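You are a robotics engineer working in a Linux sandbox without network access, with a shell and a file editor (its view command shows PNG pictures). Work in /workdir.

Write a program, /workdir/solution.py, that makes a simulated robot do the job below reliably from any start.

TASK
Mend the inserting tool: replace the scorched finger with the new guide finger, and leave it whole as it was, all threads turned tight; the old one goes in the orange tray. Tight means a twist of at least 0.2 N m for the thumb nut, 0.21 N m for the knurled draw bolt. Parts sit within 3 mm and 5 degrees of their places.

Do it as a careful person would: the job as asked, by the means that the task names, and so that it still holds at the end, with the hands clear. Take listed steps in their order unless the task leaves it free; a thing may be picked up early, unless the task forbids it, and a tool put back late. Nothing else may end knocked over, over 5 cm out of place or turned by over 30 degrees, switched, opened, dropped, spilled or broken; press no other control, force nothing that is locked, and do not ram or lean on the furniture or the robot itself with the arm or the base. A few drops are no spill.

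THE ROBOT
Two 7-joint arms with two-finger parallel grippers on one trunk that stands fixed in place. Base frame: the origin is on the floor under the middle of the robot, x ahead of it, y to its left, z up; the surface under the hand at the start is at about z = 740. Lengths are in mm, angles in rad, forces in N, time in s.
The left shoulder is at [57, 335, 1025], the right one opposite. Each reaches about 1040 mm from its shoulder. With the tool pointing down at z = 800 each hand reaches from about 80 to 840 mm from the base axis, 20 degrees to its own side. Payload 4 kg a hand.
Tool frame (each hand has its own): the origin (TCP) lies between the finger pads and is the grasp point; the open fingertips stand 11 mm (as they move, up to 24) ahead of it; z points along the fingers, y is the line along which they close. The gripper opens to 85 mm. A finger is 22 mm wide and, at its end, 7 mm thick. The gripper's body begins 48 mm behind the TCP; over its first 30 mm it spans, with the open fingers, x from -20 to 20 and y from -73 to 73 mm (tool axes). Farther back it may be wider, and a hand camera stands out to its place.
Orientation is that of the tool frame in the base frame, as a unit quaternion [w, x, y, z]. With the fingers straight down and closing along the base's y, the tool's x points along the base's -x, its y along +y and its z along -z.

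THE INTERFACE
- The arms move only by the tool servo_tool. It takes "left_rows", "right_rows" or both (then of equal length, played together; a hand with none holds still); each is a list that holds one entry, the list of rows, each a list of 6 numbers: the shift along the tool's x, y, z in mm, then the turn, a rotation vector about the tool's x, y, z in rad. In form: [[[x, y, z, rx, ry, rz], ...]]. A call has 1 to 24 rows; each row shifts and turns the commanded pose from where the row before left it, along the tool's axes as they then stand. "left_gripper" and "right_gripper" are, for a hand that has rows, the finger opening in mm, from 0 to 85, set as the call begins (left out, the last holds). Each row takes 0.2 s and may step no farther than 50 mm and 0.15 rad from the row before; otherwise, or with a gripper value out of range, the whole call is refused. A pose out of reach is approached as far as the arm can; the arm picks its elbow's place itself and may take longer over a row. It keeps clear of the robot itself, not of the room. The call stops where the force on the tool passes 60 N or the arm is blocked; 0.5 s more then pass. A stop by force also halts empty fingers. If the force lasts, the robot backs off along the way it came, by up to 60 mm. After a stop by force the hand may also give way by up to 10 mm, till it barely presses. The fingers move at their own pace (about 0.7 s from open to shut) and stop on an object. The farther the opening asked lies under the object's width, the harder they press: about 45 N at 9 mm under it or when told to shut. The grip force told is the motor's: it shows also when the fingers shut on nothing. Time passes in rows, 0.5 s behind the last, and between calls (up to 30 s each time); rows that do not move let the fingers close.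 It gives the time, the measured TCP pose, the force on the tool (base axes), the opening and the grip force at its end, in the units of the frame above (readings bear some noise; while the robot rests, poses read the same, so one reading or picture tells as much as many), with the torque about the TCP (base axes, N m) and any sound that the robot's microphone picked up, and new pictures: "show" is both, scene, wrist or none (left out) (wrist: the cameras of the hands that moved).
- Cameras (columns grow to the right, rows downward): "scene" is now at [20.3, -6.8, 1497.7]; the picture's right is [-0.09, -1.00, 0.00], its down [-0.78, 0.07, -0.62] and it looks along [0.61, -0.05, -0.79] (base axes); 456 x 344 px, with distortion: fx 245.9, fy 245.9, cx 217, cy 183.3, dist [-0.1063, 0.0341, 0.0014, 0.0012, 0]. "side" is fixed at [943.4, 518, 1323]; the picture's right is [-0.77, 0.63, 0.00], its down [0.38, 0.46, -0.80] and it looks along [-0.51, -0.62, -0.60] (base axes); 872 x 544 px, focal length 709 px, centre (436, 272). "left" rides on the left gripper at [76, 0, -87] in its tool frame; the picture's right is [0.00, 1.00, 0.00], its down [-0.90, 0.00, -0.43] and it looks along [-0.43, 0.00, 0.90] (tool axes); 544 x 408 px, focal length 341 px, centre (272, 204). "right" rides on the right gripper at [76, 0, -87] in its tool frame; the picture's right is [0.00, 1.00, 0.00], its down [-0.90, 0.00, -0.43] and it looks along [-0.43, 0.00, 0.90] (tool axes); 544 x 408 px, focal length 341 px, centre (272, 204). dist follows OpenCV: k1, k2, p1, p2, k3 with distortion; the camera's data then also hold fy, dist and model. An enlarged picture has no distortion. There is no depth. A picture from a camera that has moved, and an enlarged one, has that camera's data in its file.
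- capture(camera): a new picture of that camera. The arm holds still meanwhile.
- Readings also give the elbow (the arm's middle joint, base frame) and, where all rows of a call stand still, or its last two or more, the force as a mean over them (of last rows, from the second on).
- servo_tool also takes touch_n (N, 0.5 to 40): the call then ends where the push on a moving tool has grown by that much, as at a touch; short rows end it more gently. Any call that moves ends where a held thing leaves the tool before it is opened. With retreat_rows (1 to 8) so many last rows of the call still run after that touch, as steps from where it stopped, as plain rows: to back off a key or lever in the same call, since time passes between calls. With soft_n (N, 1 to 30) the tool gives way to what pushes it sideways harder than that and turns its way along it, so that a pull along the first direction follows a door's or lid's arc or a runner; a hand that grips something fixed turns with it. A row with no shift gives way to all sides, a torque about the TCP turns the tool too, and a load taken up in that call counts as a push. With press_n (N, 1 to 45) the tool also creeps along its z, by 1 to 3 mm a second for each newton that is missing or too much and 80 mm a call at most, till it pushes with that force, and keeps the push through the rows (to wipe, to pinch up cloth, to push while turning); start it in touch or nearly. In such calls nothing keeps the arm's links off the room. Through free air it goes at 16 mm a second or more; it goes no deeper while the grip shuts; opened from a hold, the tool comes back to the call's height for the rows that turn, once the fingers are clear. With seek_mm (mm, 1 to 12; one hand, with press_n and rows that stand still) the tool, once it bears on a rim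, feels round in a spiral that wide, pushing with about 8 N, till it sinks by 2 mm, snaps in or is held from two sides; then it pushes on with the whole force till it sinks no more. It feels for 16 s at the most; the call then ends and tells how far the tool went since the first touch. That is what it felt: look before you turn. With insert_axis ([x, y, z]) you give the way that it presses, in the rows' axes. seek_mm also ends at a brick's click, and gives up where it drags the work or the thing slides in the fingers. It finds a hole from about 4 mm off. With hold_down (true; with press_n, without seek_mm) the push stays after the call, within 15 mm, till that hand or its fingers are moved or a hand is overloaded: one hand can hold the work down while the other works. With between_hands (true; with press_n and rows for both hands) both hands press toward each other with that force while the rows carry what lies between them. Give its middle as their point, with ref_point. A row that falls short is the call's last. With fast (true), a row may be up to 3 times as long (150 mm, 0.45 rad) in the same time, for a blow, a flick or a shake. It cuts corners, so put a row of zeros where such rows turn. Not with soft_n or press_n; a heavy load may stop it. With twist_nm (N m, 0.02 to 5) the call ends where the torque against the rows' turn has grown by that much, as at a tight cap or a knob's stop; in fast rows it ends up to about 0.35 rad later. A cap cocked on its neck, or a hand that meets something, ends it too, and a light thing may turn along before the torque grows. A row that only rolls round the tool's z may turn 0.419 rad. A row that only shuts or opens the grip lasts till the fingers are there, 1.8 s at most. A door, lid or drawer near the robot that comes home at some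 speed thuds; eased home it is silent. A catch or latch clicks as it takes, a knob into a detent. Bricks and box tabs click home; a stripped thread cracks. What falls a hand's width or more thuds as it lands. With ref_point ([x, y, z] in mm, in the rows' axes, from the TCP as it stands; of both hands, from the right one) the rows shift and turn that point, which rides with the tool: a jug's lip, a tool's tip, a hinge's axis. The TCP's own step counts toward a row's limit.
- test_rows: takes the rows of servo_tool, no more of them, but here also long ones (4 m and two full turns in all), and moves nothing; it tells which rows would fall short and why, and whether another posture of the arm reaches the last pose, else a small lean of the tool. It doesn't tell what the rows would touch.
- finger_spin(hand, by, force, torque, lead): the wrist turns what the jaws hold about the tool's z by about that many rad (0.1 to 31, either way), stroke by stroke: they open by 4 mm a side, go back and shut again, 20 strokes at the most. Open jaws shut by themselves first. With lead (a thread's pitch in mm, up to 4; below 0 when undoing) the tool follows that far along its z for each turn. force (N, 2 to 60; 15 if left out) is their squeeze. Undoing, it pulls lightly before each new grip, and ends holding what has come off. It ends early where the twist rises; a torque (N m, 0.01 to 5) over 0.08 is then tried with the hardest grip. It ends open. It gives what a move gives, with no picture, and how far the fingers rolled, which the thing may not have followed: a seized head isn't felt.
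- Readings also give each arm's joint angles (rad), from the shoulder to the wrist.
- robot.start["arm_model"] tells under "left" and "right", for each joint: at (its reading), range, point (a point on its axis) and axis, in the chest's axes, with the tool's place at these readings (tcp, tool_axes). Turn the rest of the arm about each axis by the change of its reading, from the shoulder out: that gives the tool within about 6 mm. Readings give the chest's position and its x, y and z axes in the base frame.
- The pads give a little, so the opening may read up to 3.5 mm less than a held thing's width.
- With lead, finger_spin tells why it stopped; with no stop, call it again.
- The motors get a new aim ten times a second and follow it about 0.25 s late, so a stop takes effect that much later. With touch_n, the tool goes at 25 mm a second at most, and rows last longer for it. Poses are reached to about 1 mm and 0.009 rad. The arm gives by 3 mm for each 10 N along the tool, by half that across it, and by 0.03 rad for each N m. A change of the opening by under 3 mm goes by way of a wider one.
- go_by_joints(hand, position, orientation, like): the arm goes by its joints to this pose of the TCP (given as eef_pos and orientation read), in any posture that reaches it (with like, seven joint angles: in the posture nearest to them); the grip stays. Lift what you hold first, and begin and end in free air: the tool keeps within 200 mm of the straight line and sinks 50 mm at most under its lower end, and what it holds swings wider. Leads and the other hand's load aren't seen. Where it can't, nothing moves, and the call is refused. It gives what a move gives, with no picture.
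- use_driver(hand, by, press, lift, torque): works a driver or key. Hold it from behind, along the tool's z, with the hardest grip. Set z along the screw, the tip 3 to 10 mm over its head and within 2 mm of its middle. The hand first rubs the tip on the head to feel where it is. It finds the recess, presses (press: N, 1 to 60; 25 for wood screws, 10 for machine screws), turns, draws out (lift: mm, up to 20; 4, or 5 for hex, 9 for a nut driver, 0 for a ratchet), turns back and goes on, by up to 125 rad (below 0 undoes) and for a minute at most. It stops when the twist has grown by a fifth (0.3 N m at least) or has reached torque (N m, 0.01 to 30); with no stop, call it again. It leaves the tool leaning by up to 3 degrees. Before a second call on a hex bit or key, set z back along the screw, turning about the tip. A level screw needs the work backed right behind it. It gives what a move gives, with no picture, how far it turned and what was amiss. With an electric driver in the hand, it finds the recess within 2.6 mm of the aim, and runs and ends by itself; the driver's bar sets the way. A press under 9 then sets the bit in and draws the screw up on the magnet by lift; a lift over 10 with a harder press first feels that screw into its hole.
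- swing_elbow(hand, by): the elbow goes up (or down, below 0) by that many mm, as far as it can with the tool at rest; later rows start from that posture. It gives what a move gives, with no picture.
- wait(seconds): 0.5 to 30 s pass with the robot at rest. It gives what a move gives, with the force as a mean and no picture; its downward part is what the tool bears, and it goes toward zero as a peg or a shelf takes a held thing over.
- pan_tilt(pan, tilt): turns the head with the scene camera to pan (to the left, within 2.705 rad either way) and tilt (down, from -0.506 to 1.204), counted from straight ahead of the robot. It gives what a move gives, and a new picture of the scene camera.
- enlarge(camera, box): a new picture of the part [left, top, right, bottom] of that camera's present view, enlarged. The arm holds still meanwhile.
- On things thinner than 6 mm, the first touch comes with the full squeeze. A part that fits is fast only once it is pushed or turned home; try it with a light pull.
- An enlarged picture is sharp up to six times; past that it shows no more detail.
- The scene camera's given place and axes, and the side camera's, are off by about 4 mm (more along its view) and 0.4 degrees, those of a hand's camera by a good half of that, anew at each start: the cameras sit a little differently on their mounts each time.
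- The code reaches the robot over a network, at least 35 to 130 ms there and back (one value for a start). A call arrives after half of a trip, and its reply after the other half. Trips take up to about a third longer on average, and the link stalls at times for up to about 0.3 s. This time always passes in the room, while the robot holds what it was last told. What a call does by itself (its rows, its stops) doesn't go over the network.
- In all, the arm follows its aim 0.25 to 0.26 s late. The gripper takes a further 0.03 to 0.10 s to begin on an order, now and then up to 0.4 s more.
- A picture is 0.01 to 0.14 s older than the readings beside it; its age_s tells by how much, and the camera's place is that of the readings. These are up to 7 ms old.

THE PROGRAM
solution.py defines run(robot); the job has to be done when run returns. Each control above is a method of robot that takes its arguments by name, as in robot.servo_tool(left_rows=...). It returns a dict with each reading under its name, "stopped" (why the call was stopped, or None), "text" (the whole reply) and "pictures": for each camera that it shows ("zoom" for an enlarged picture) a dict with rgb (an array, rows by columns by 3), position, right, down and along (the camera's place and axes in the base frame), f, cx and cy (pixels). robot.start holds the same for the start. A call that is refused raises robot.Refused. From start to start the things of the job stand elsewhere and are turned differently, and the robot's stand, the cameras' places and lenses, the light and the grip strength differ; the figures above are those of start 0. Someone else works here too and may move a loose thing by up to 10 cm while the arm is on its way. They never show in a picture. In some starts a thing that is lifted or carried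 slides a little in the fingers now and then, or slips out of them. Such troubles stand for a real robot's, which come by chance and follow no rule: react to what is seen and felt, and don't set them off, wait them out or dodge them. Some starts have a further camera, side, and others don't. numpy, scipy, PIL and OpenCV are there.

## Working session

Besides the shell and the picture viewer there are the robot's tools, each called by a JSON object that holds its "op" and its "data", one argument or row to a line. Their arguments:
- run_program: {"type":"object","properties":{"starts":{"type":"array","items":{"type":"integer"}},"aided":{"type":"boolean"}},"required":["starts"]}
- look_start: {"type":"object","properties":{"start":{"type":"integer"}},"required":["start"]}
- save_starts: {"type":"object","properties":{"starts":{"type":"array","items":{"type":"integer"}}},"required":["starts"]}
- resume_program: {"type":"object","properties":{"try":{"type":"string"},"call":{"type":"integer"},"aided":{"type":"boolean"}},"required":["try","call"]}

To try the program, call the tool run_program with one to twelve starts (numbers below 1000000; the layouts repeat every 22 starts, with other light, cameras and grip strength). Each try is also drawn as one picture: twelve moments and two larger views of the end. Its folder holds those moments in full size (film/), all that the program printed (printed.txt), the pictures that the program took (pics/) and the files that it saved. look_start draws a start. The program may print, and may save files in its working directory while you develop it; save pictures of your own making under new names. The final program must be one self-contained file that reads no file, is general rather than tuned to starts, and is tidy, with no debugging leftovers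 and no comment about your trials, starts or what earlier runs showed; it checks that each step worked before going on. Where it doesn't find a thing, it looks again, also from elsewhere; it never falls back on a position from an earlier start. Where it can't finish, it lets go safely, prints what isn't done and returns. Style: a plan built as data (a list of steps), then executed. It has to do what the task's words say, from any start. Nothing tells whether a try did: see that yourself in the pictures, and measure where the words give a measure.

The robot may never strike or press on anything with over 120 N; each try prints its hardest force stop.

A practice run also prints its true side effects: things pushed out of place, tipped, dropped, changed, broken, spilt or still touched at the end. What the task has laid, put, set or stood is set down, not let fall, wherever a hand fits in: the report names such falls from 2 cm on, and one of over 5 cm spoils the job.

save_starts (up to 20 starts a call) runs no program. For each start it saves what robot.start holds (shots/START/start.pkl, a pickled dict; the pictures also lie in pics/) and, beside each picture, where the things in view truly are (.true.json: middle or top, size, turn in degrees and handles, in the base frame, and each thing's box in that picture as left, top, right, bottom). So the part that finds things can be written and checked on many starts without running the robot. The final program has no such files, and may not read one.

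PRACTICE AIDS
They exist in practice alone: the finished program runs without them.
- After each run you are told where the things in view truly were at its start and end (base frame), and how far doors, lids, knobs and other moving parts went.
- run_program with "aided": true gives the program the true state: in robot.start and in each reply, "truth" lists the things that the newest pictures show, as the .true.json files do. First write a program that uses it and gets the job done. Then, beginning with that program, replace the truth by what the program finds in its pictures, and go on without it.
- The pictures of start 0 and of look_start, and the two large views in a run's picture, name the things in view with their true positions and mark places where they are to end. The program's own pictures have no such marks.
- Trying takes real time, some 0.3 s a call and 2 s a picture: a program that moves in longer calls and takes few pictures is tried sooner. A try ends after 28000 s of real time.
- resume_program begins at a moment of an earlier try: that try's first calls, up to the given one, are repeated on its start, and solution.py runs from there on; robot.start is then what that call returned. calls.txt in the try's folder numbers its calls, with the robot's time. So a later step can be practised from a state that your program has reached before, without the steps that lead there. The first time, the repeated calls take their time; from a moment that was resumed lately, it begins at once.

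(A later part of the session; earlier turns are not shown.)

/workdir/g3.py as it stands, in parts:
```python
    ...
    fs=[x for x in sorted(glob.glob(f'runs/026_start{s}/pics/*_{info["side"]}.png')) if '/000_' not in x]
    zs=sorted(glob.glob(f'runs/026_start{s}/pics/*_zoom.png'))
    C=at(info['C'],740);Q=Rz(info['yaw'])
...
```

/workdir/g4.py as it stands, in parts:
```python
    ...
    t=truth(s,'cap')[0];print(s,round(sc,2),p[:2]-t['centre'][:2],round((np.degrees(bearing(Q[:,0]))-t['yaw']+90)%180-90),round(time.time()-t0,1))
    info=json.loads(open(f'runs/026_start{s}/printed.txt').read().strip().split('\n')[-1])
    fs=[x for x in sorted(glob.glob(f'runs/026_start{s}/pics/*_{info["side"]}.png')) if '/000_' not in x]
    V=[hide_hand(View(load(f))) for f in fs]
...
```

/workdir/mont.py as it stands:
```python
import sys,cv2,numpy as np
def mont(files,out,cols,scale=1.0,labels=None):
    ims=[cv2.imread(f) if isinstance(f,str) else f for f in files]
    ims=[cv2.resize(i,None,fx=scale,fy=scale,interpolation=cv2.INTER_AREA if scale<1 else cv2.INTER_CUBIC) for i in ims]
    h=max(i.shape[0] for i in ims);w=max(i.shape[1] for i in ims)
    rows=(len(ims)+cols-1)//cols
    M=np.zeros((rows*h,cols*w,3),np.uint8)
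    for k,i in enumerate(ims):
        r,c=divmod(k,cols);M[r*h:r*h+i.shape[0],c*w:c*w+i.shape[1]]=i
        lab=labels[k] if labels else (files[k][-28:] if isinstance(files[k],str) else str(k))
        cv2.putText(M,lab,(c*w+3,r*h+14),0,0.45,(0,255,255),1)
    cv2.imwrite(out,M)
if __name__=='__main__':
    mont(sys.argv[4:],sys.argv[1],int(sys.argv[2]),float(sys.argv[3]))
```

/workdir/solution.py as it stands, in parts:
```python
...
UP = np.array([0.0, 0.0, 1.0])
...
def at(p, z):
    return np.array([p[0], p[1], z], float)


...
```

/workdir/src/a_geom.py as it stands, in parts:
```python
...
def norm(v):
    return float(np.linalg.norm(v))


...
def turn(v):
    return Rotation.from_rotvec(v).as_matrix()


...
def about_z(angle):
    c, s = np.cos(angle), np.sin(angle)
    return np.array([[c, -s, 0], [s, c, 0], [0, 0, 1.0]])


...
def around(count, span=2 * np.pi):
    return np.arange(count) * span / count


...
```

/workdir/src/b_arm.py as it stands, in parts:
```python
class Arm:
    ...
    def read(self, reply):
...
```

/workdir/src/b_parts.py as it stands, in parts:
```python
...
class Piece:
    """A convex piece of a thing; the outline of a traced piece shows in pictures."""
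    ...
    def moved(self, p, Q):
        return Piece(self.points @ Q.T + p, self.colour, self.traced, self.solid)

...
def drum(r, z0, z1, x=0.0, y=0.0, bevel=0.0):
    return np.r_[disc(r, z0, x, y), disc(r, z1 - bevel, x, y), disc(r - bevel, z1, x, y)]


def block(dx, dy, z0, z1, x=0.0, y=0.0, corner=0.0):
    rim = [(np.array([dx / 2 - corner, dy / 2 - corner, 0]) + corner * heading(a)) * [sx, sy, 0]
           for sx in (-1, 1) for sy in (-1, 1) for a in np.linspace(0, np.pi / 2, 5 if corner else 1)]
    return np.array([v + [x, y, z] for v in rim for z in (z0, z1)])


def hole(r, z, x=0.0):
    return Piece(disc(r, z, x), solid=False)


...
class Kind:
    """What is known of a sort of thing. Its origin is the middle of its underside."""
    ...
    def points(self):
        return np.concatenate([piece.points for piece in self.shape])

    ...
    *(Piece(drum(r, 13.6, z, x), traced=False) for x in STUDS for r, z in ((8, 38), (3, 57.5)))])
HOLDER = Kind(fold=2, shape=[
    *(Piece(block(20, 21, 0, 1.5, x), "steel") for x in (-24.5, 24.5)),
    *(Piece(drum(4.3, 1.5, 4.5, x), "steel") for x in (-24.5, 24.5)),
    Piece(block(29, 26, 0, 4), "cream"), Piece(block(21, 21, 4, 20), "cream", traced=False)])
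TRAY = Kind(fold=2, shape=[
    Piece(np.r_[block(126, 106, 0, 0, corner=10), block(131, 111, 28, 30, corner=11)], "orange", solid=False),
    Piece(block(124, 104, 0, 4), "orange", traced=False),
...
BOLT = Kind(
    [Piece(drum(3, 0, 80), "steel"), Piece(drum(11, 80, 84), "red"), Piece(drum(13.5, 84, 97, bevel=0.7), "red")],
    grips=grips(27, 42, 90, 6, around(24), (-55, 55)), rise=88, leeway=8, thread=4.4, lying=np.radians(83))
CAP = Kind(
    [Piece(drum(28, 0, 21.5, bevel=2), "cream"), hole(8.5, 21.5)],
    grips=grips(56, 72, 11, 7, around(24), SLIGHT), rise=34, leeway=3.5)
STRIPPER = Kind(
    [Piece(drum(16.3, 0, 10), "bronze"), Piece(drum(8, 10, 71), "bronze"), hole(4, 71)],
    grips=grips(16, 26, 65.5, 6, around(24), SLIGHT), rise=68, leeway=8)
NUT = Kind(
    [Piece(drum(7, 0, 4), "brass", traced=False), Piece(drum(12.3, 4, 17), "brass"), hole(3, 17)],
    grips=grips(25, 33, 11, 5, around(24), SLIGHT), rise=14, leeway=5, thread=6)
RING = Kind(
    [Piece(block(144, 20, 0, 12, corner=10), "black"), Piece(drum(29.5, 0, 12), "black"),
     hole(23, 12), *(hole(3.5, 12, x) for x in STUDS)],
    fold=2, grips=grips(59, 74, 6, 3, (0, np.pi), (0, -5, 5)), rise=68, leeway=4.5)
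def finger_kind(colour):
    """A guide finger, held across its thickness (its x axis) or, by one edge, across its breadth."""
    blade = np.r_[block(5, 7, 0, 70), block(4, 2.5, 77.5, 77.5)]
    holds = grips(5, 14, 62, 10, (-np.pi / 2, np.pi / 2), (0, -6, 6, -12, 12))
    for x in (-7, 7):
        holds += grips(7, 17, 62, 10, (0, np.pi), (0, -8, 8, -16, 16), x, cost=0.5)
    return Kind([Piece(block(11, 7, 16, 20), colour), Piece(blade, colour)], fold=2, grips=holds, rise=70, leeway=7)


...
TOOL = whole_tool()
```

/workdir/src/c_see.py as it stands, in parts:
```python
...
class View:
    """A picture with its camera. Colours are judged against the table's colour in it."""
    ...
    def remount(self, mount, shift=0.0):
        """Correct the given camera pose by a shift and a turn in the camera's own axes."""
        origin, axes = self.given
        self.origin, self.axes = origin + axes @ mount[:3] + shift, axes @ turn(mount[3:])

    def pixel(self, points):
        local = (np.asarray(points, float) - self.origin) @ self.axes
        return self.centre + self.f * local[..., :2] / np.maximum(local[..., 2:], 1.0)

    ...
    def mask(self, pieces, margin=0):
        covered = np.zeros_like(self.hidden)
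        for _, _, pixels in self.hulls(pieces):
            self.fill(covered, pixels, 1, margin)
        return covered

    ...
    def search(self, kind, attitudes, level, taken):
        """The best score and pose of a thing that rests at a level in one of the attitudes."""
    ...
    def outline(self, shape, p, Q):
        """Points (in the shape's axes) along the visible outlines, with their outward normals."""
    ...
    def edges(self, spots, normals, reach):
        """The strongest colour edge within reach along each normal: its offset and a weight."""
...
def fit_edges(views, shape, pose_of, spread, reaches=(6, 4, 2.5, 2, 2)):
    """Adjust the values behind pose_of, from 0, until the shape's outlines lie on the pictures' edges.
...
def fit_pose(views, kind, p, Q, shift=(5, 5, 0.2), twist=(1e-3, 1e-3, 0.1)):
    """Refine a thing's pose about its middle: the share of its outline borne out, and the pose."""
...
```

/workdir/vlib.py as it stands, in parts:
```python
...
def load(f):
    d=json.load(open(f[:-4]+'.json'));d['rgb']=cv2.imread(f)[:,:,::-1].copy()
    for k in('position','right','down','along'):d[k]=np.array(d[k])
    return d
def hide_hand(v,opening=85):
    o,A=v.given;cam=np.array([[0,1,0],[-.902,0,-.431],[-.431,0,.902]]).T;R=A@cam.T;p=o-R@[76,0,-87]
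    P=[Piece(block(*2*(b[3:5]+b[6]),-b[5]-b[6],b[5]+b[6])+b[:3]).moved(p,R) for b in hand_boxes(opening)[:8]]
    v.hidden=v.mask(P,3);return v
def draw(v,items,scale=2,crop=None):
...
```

View /workdir/v/a.png

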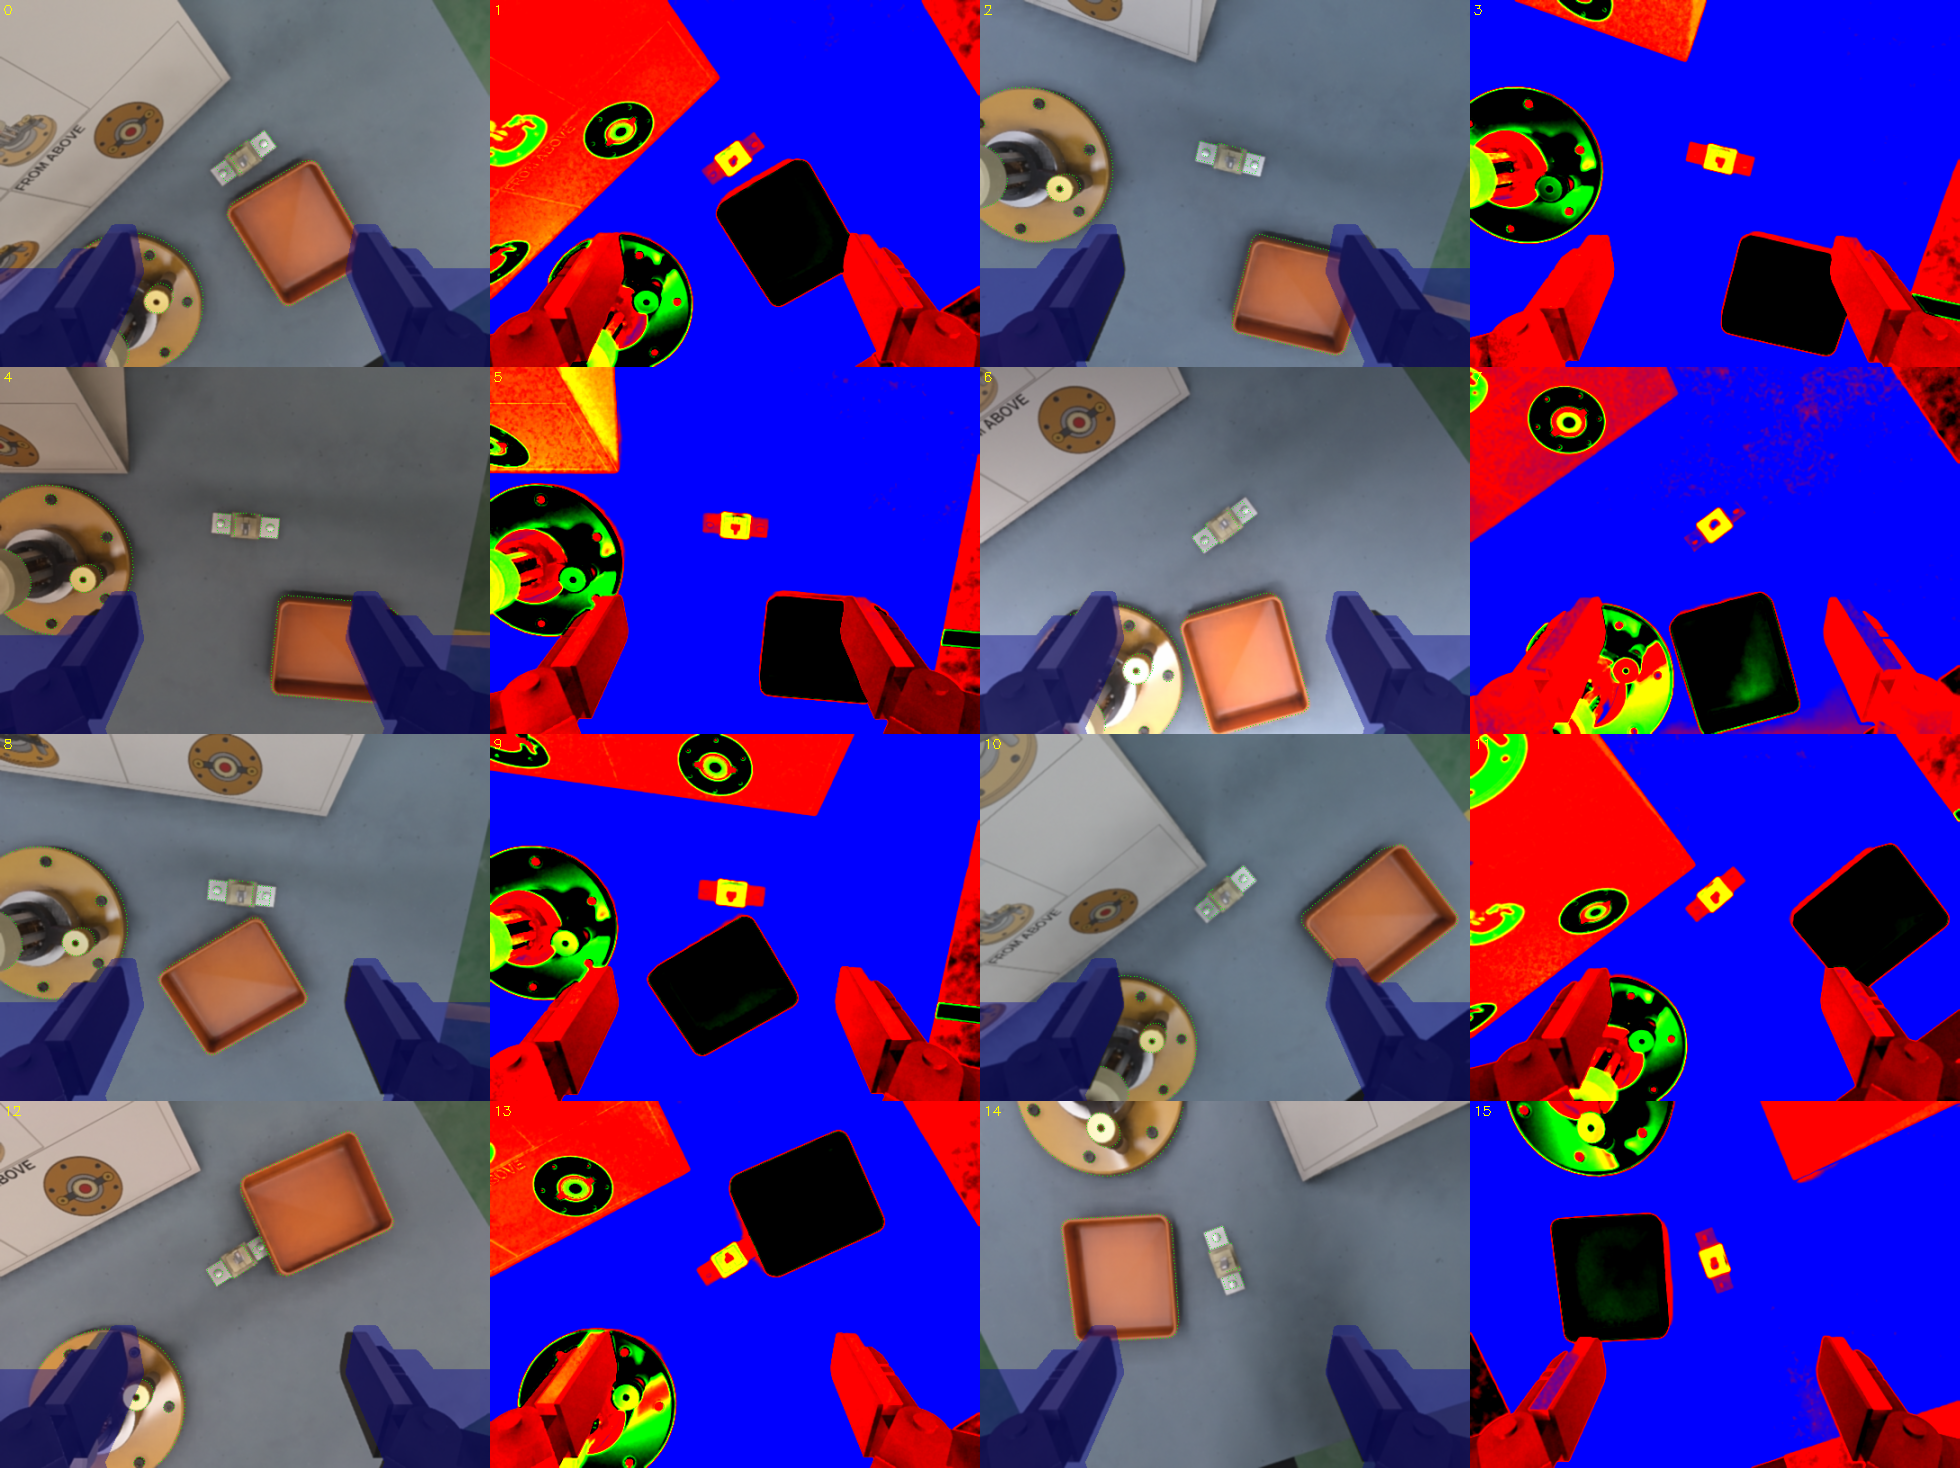

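```bash
cd /workdir && cat > g5.py <<'E'
from vlib import *
def calib(s):
    info=json.loads(open(f'runs/026_start{s}/printed.txt').read().strip().split('\n')[-1])
    fs=[x for x in sorted(glob.glob(f'runs/026_start{s}/pics/*_{info["side"]}.png')) if '/000_' not in x]
    V=[hide_hand(View(load(f))) for f in fs]+[View(load(sorted(glob.glob(f'runs/026_start{s}/pics/*_zoom.png'))[-1]))]
    p,Q=at(info['C'],740),about_z(info['yaw'])
    def pose_of(x):
        for w in V:w.remount(x[4:])
        return p+x[:3],about_z(x[3])@Q
    x,q=fit_edges(V[:4],TOOL.shape,pose_of,[5,5,2,.05,2,2,2,.005,.005,.005],(9,7,5,3,2,2))
    return V,*pose_of(x),x[4:]
def dims(make,g,cases,spread,reaches=(9,7,5,4,3,2.5,2,2)):
    g=np.array(g,float)
    for reach in reaches:
        K=make(g);A=[];b=[]
        for c in cases:
            v=c[0]
            if c[3] is not None:q,c[1],c[2]=fit_pose([v],K,c[1],c[2],c[3])
            p,Q=c[1:3]
            for i,pc in enumerate(K.shape):
                if not pc.traced:continue
                sh=[Piece(o.points,o.colour,j==i,o.solid) for j,o in enumerate(K.shape)]
                pts,n=v.outline(sh,p,Q)
                if len(pts)<3:continue
                px=v.pixel(pts@Q.T+p);off,w=v.edges(px,n,reach)
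                idx=np.argmin(np.linalg.norm(pts[:,None]-pc.points[None],axis=2),1);J=[]
                for k in range(len(g)):
                    h=g.copy();h[k]+=.01;dP=(make(h).shape[i].points-pc.points)[idx]
                    J.append(np.sum((v.pixel((pts+dP)@Q.T+p)-px)*n,1)/.01)
                w=w/(1+(off/(reach/2))**2);A.append(np.array(J).T*w[:,None]);b.append(off*w)
        A=np.concatenate(A);b=np.concatenate(b);g=g+np.linalg.solve(A.T@A+np.eye(len(g))*spread,A.T@b)
    return g
if __name__=='__main__':
    cases=[];ims=[]
    for s in [0,2,4,7,13,15,21]:
        V,p,Q,m=calib(s);cases.append([V[-1],p+Q@[210,60,0],Q,None]);cases.append([V[5],p+Q@[210,60,0],Q,None])
    def make(g):
        a,b,t,x,r,zb,bx,by,bz,cx,cy,cz=g
        return Kind(fold=2,shape=[*(Piece(block(a-bx/2,b,0,t,s*(a+bx/2)/2),'steel') for s in(-1,1)),*(Piece(drum(r,t,zb,s*x)) for s in(-1,1)),Piece(block(bx,by,0,bz),'cream'),Piece(block(cx,cy,bz,cz),'cream'),*[Piece(q.points+[0,0,4],None,False) for q in FINGER.shape]])
    g=dims(make,[37,22,1.5,26.5,4.5,4.5,31,27,4,21,21,20],cases,3,(12,9,7,5,4,3,2.5,2,2));print(g)
    for c in cases:
        q,p,Q=fit_pose([c[0]],make(g),c[1],c[2]);print(round(q,2),p-c[1],end=' | ')
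    mont([draw(c[0],[(make(g).shape[:6]+[q.moved(UP*4,LEVEL) for q in FINGER.shape],c[1],c[2])],2,720) for c in cases[0:12:2]],'v/a.png',3,0.8)
E
python3 g5.py
```

```text
[37.18 21.36  3.77 27.79  4.19  7.29 32.57 27.    4.23 23.24 20.24 21.43]
0.51 [-0.05  0.29  0.19] | 0.78 [-0.31  0.01  0.02] | 0.63 [-0.08  0.23 -0.15] | 0.74 [0.42 0.38 0.02] | 0.69 [0.   0.02 0.12] | 0.75 [0.08 0.04 0.02] | 0.49 [0.94 0.42 0.2 ] | 0.64 [0.75 0.41 0.02] | 0.68 [-1.14 -0.06  0.09] | 0.82 [-1.14 -0.14  0.03] | 0.69 [0.16 0.01 0.01] | 0.77 [0.23 0.09 0.02] | 0.47 [-0.17 -0.03 -0.  ] | 0.71 [-0.09 -0.21 -0.01] | 
```

View /workdir/v/a.png

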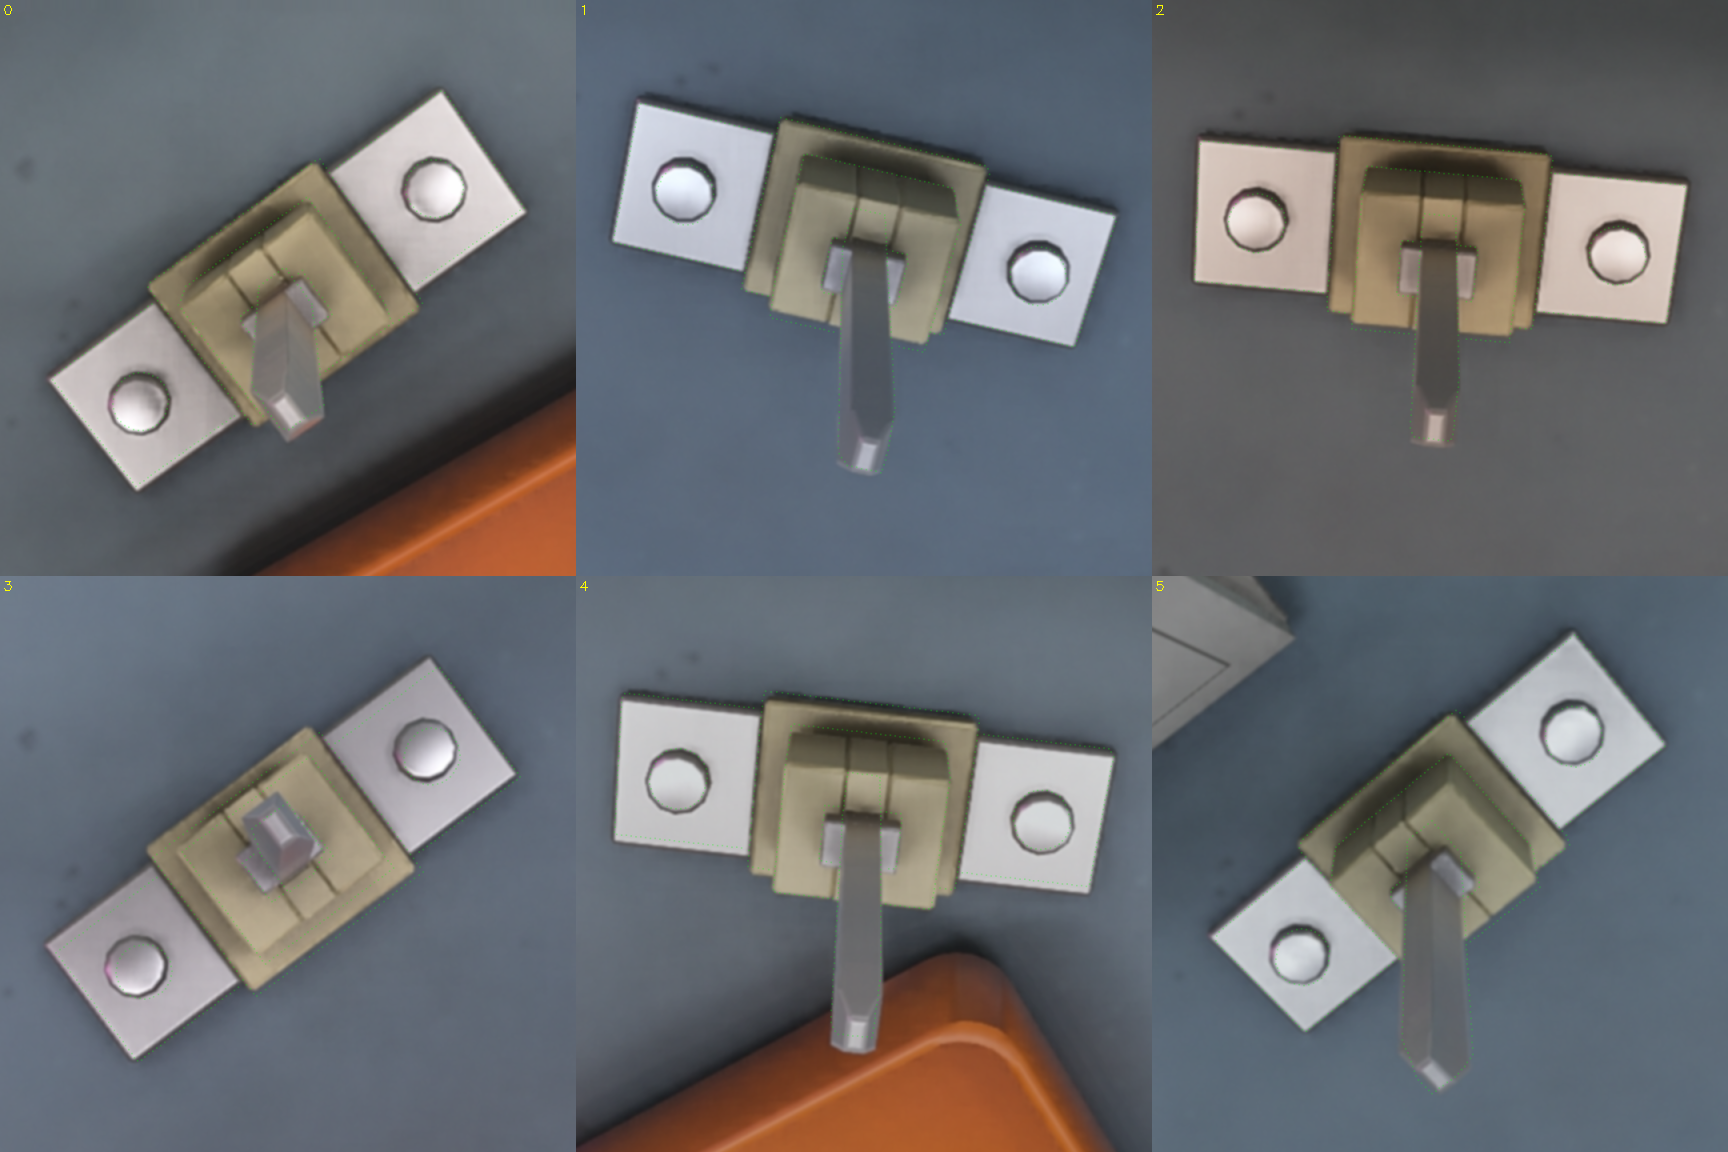

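```bash
cd /workdir && python3 - <<'E'
s=open('src/b_parts.py').read()
a=s.index('HOLDER = ');b=s.index('TRAY = ')
s=s[:a]+'''HOLDER = Kind(fold=2, shape=[
    *(Piece(block(21, 21.4, 0, 3.5, x), "steel") for x in (-26.7, 26.7)),
    *(Piece(drum(4.2, 3.5, 7, x), "steel") for x in (-27.8, 27.8)),
    Piece(block(32.6, 27, 0, 4.2), "cream"), Piece(block(23.2, 20.2, 4.2, 21), "cream", traced=False),
    Piece(block(5, 7, 21, 81), traced=False, solid=False)])
'''+s[b:]
s=s.replace("block(4, 2.5, 77.5, 77.5)","block(2, 5, 77.5, 77.5)")
open('src/b_parts.py','w').write(s)
E
cat > g6.py <<'E'
from g5 import *
V,tp,tQ,m=calib(0);table=V[4].table;print(table,V[0].table)
fs=[f for r in(17,18,19,20) for f in sorted(glob.glob(f'runs/0{r}_start0/pics/*_left.png')) if '/000_' not in f]
K=dict(cap=CAP,strip=STRIPPER,nut=NUT,ring=RING,bolt=BOLT);cases={k:[] for k in K};ims=[]
for f in fs:
    v=hide_hand(View(load(f),table),33 if '_left' in f else 85);v.hidden*=0;v.hidden[250:]=1;v.remount(m);taken=v.mask([x.moved(tp,tQ) for x in TOOL.shape],4);items=[];o=[]
    for n,k in K.items():
        att=[about_z(a)@turn([0,k.lying,0]) for a in around(24)] if k.lying else [about_z(a) for a in around(12 if k.fold else 1,np.pi)]
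        sc,p,Q=v.search(k,att,tp[2],taken)
        if sc>0.3:
            q,p,Q=fit_pose([v],k,p,Q);o.append(f'{n} {sc:.2f} {q:.2f} {p}');items.append((k.shape,p,Q))
            if sc>0.55:cases[n].append([v,p,Q,(5,5,.1)])
    print(f[5:8],f[-12:-9],*o)
    if items:ims.append(draw(v,items,1.5)[:400])
mont(ims[:12],'v/a.png',3,0.8)
print('cap',dims(lambda g:Kind([Piece(drum(g[0],0,21.5,bevel=g[1])),hole(g[2],21.5)]),[28,2,8.5],cases['cap'],1,(4,3,2,2)))
print('strip',dims(lambda g:Kind([Piece(drum(g[0],0,g[1])),Piece(drum(g[2],g[1],71)),hole(g[3],71)]),[16.3,10,8,4],cases['strip'],1,(4,3,2,2)))
print('nut',dims(lambda g:Kind([Piece(drum(g[0],g[1],17)),hole(g[2],17)]),[12.3,4,3],cases['nut'],1,(4,3,2,2)))
E
python3 g6.py
```

```text
[0.42 0.46 0.49] [0.41 0.44 0.48]
017 029 cap 0.53 0.57 [915.32 -38.33 739.85] strip 0.50 0.15 [734.06 193.33 739.82] nut 0.66 0.53 [870.67 175.18 739.82] ring 0.40 0.24 [786.63 188.55 739.81] bolt 0.32 0.41 [716.81 111.73 742.98]
017 035 cap 0.82 0.47 [898.42 116.74 739.82] strip 0.49 0.24 [765.6  -22.23 739.82] nut 0.60 0.38 [834.65 288.04 739.83] ring 0.45 0.16 [ 962.04 -395.78  739.82] bolt 0.36 0.09 [643.29 -20.71 742.98]
017 041 strip 0.44 0.06 [517.89 -59.24 739.82] nut 0.39 0.03 [514.38 -51.25 739.82] ring 0.50 0.02 [346.95  25.87 739.82] bolt 0.68 0.69 [469.54  78.88 742.97]
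018 071 cap 0.90 0.81 [469.86 152.47 739.76] strip 0.89 0.50 [499.5  252.47 739.82] nut 0.52 0.35 [503.39 255.58 739.82] ring 0.45 0.23 [337.16 139.98 739.83]
018 073 strip 0.32 0.27 [720.51 192.34 739.82] nut 0.39 0.68 [728.77 197.86 739.82] bolt 0.48 0.56 [475.92  78.92 742.98]
018 085 nut 0.41 0.39 [680.03 166.53 739.82]
018 092 cap 0.78 0.69 [470.13 152.33 739.8 ] strip 0.80 0.64 [499.49 251.91 739.81] nut 0.90 0.60 [559.74 300.53 739.82]
018 093 strip 0.38 0.33 [730.55 155.13 739.82] nut 0.55 0.37 [731.87 149.14 739.82] bolt 0.35 0.53 [635.64 -60.53 742.98]
018 105 strip 0.47 0.20 [514.45 -68.39 739.82] nut 0.52 0.33 [732.58 188.99 739.82] bolt 0.36 0.35 [569.19 -51.8  742.98]
018 111 cap 0.38 0.88 [469.55 152.3  739.81] strip 0.35 0.32 [548.01 306.15 739.83] nut 0.85 0.65 [620.57 271.83 739.82]
019 112 cap 0.42 0.94 [469.17 152.44 739.82] strip 0.37 0.27 [546.91 305.06 739.83] nut 0.78 0.61 [620.37 272.05 739.82]
019 114 cap 0.82 0.70 [470.49 152.53 739.81] strip 0.40 0.30 [742.53 152.36 739.83] nut 0.52 0.39 [740.15 145.72 739.82] ring 0.33 0.30 [757.44 205.82 739.82]
019 120 cap 0.60 0.74 [470.18 152.53 739.8 ] strip 0.36 0.41 [743.82 153.91 739.82] nut 0.49 0.23 [736.37 143.96 739.82]
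019 127 strip 0.51 0.23 [564.85 297.11 739.82] nut 0.82 0.68 [560.25 300.68 739.82] ring 0.72 0.61 [530.89 392.12 739.88]
019 128 cap 0.91 0.64 [470.43 151.36 739.8 ] strip 0.40 0.68 [500.49 252.94 739.82] nut 0.61 0.48 [497.92 246.72 739.82]
019 136 cap 0.91 0.68 [469.48 150.87 739.77]
019 138 cap 0.92 0.74 [470.29 151.42 739.8 ] strip 0.60 0.81 [500.31 252.83 739.82] nut 0.55 0.36 [497.32 247.19 739.82]
019 145 cap 0.32 0.21 [ 677.19 -102.47  739.82] strip 0.48 0.17 [ 507.99 -144.55  739.82] nut 0.44 0.29 [ 616.67 -155.95  739.82] ring 0.36 0.27 [662.39 -76.98 739.82] bolt 0.60 0.78 [469.2   79.3  742.99]
020 147 cap 0.34 0.12 [ 676.29 -103.85  739.82] strip 0.48 0.14 [ 507.91 -144.72  739.82] nut 0.44 0.27 [ 616.54 -155.81  739.82] ring 0.30 0.20 [661.91 -75.47 739.82] bolt 0.60 0.71 [468.58  79.47 742.99]
cap [27.76  2.34  8.19]
strip [16.62  9.9   7.66  4.43]
nut [12.16  3.64  2.89]
```

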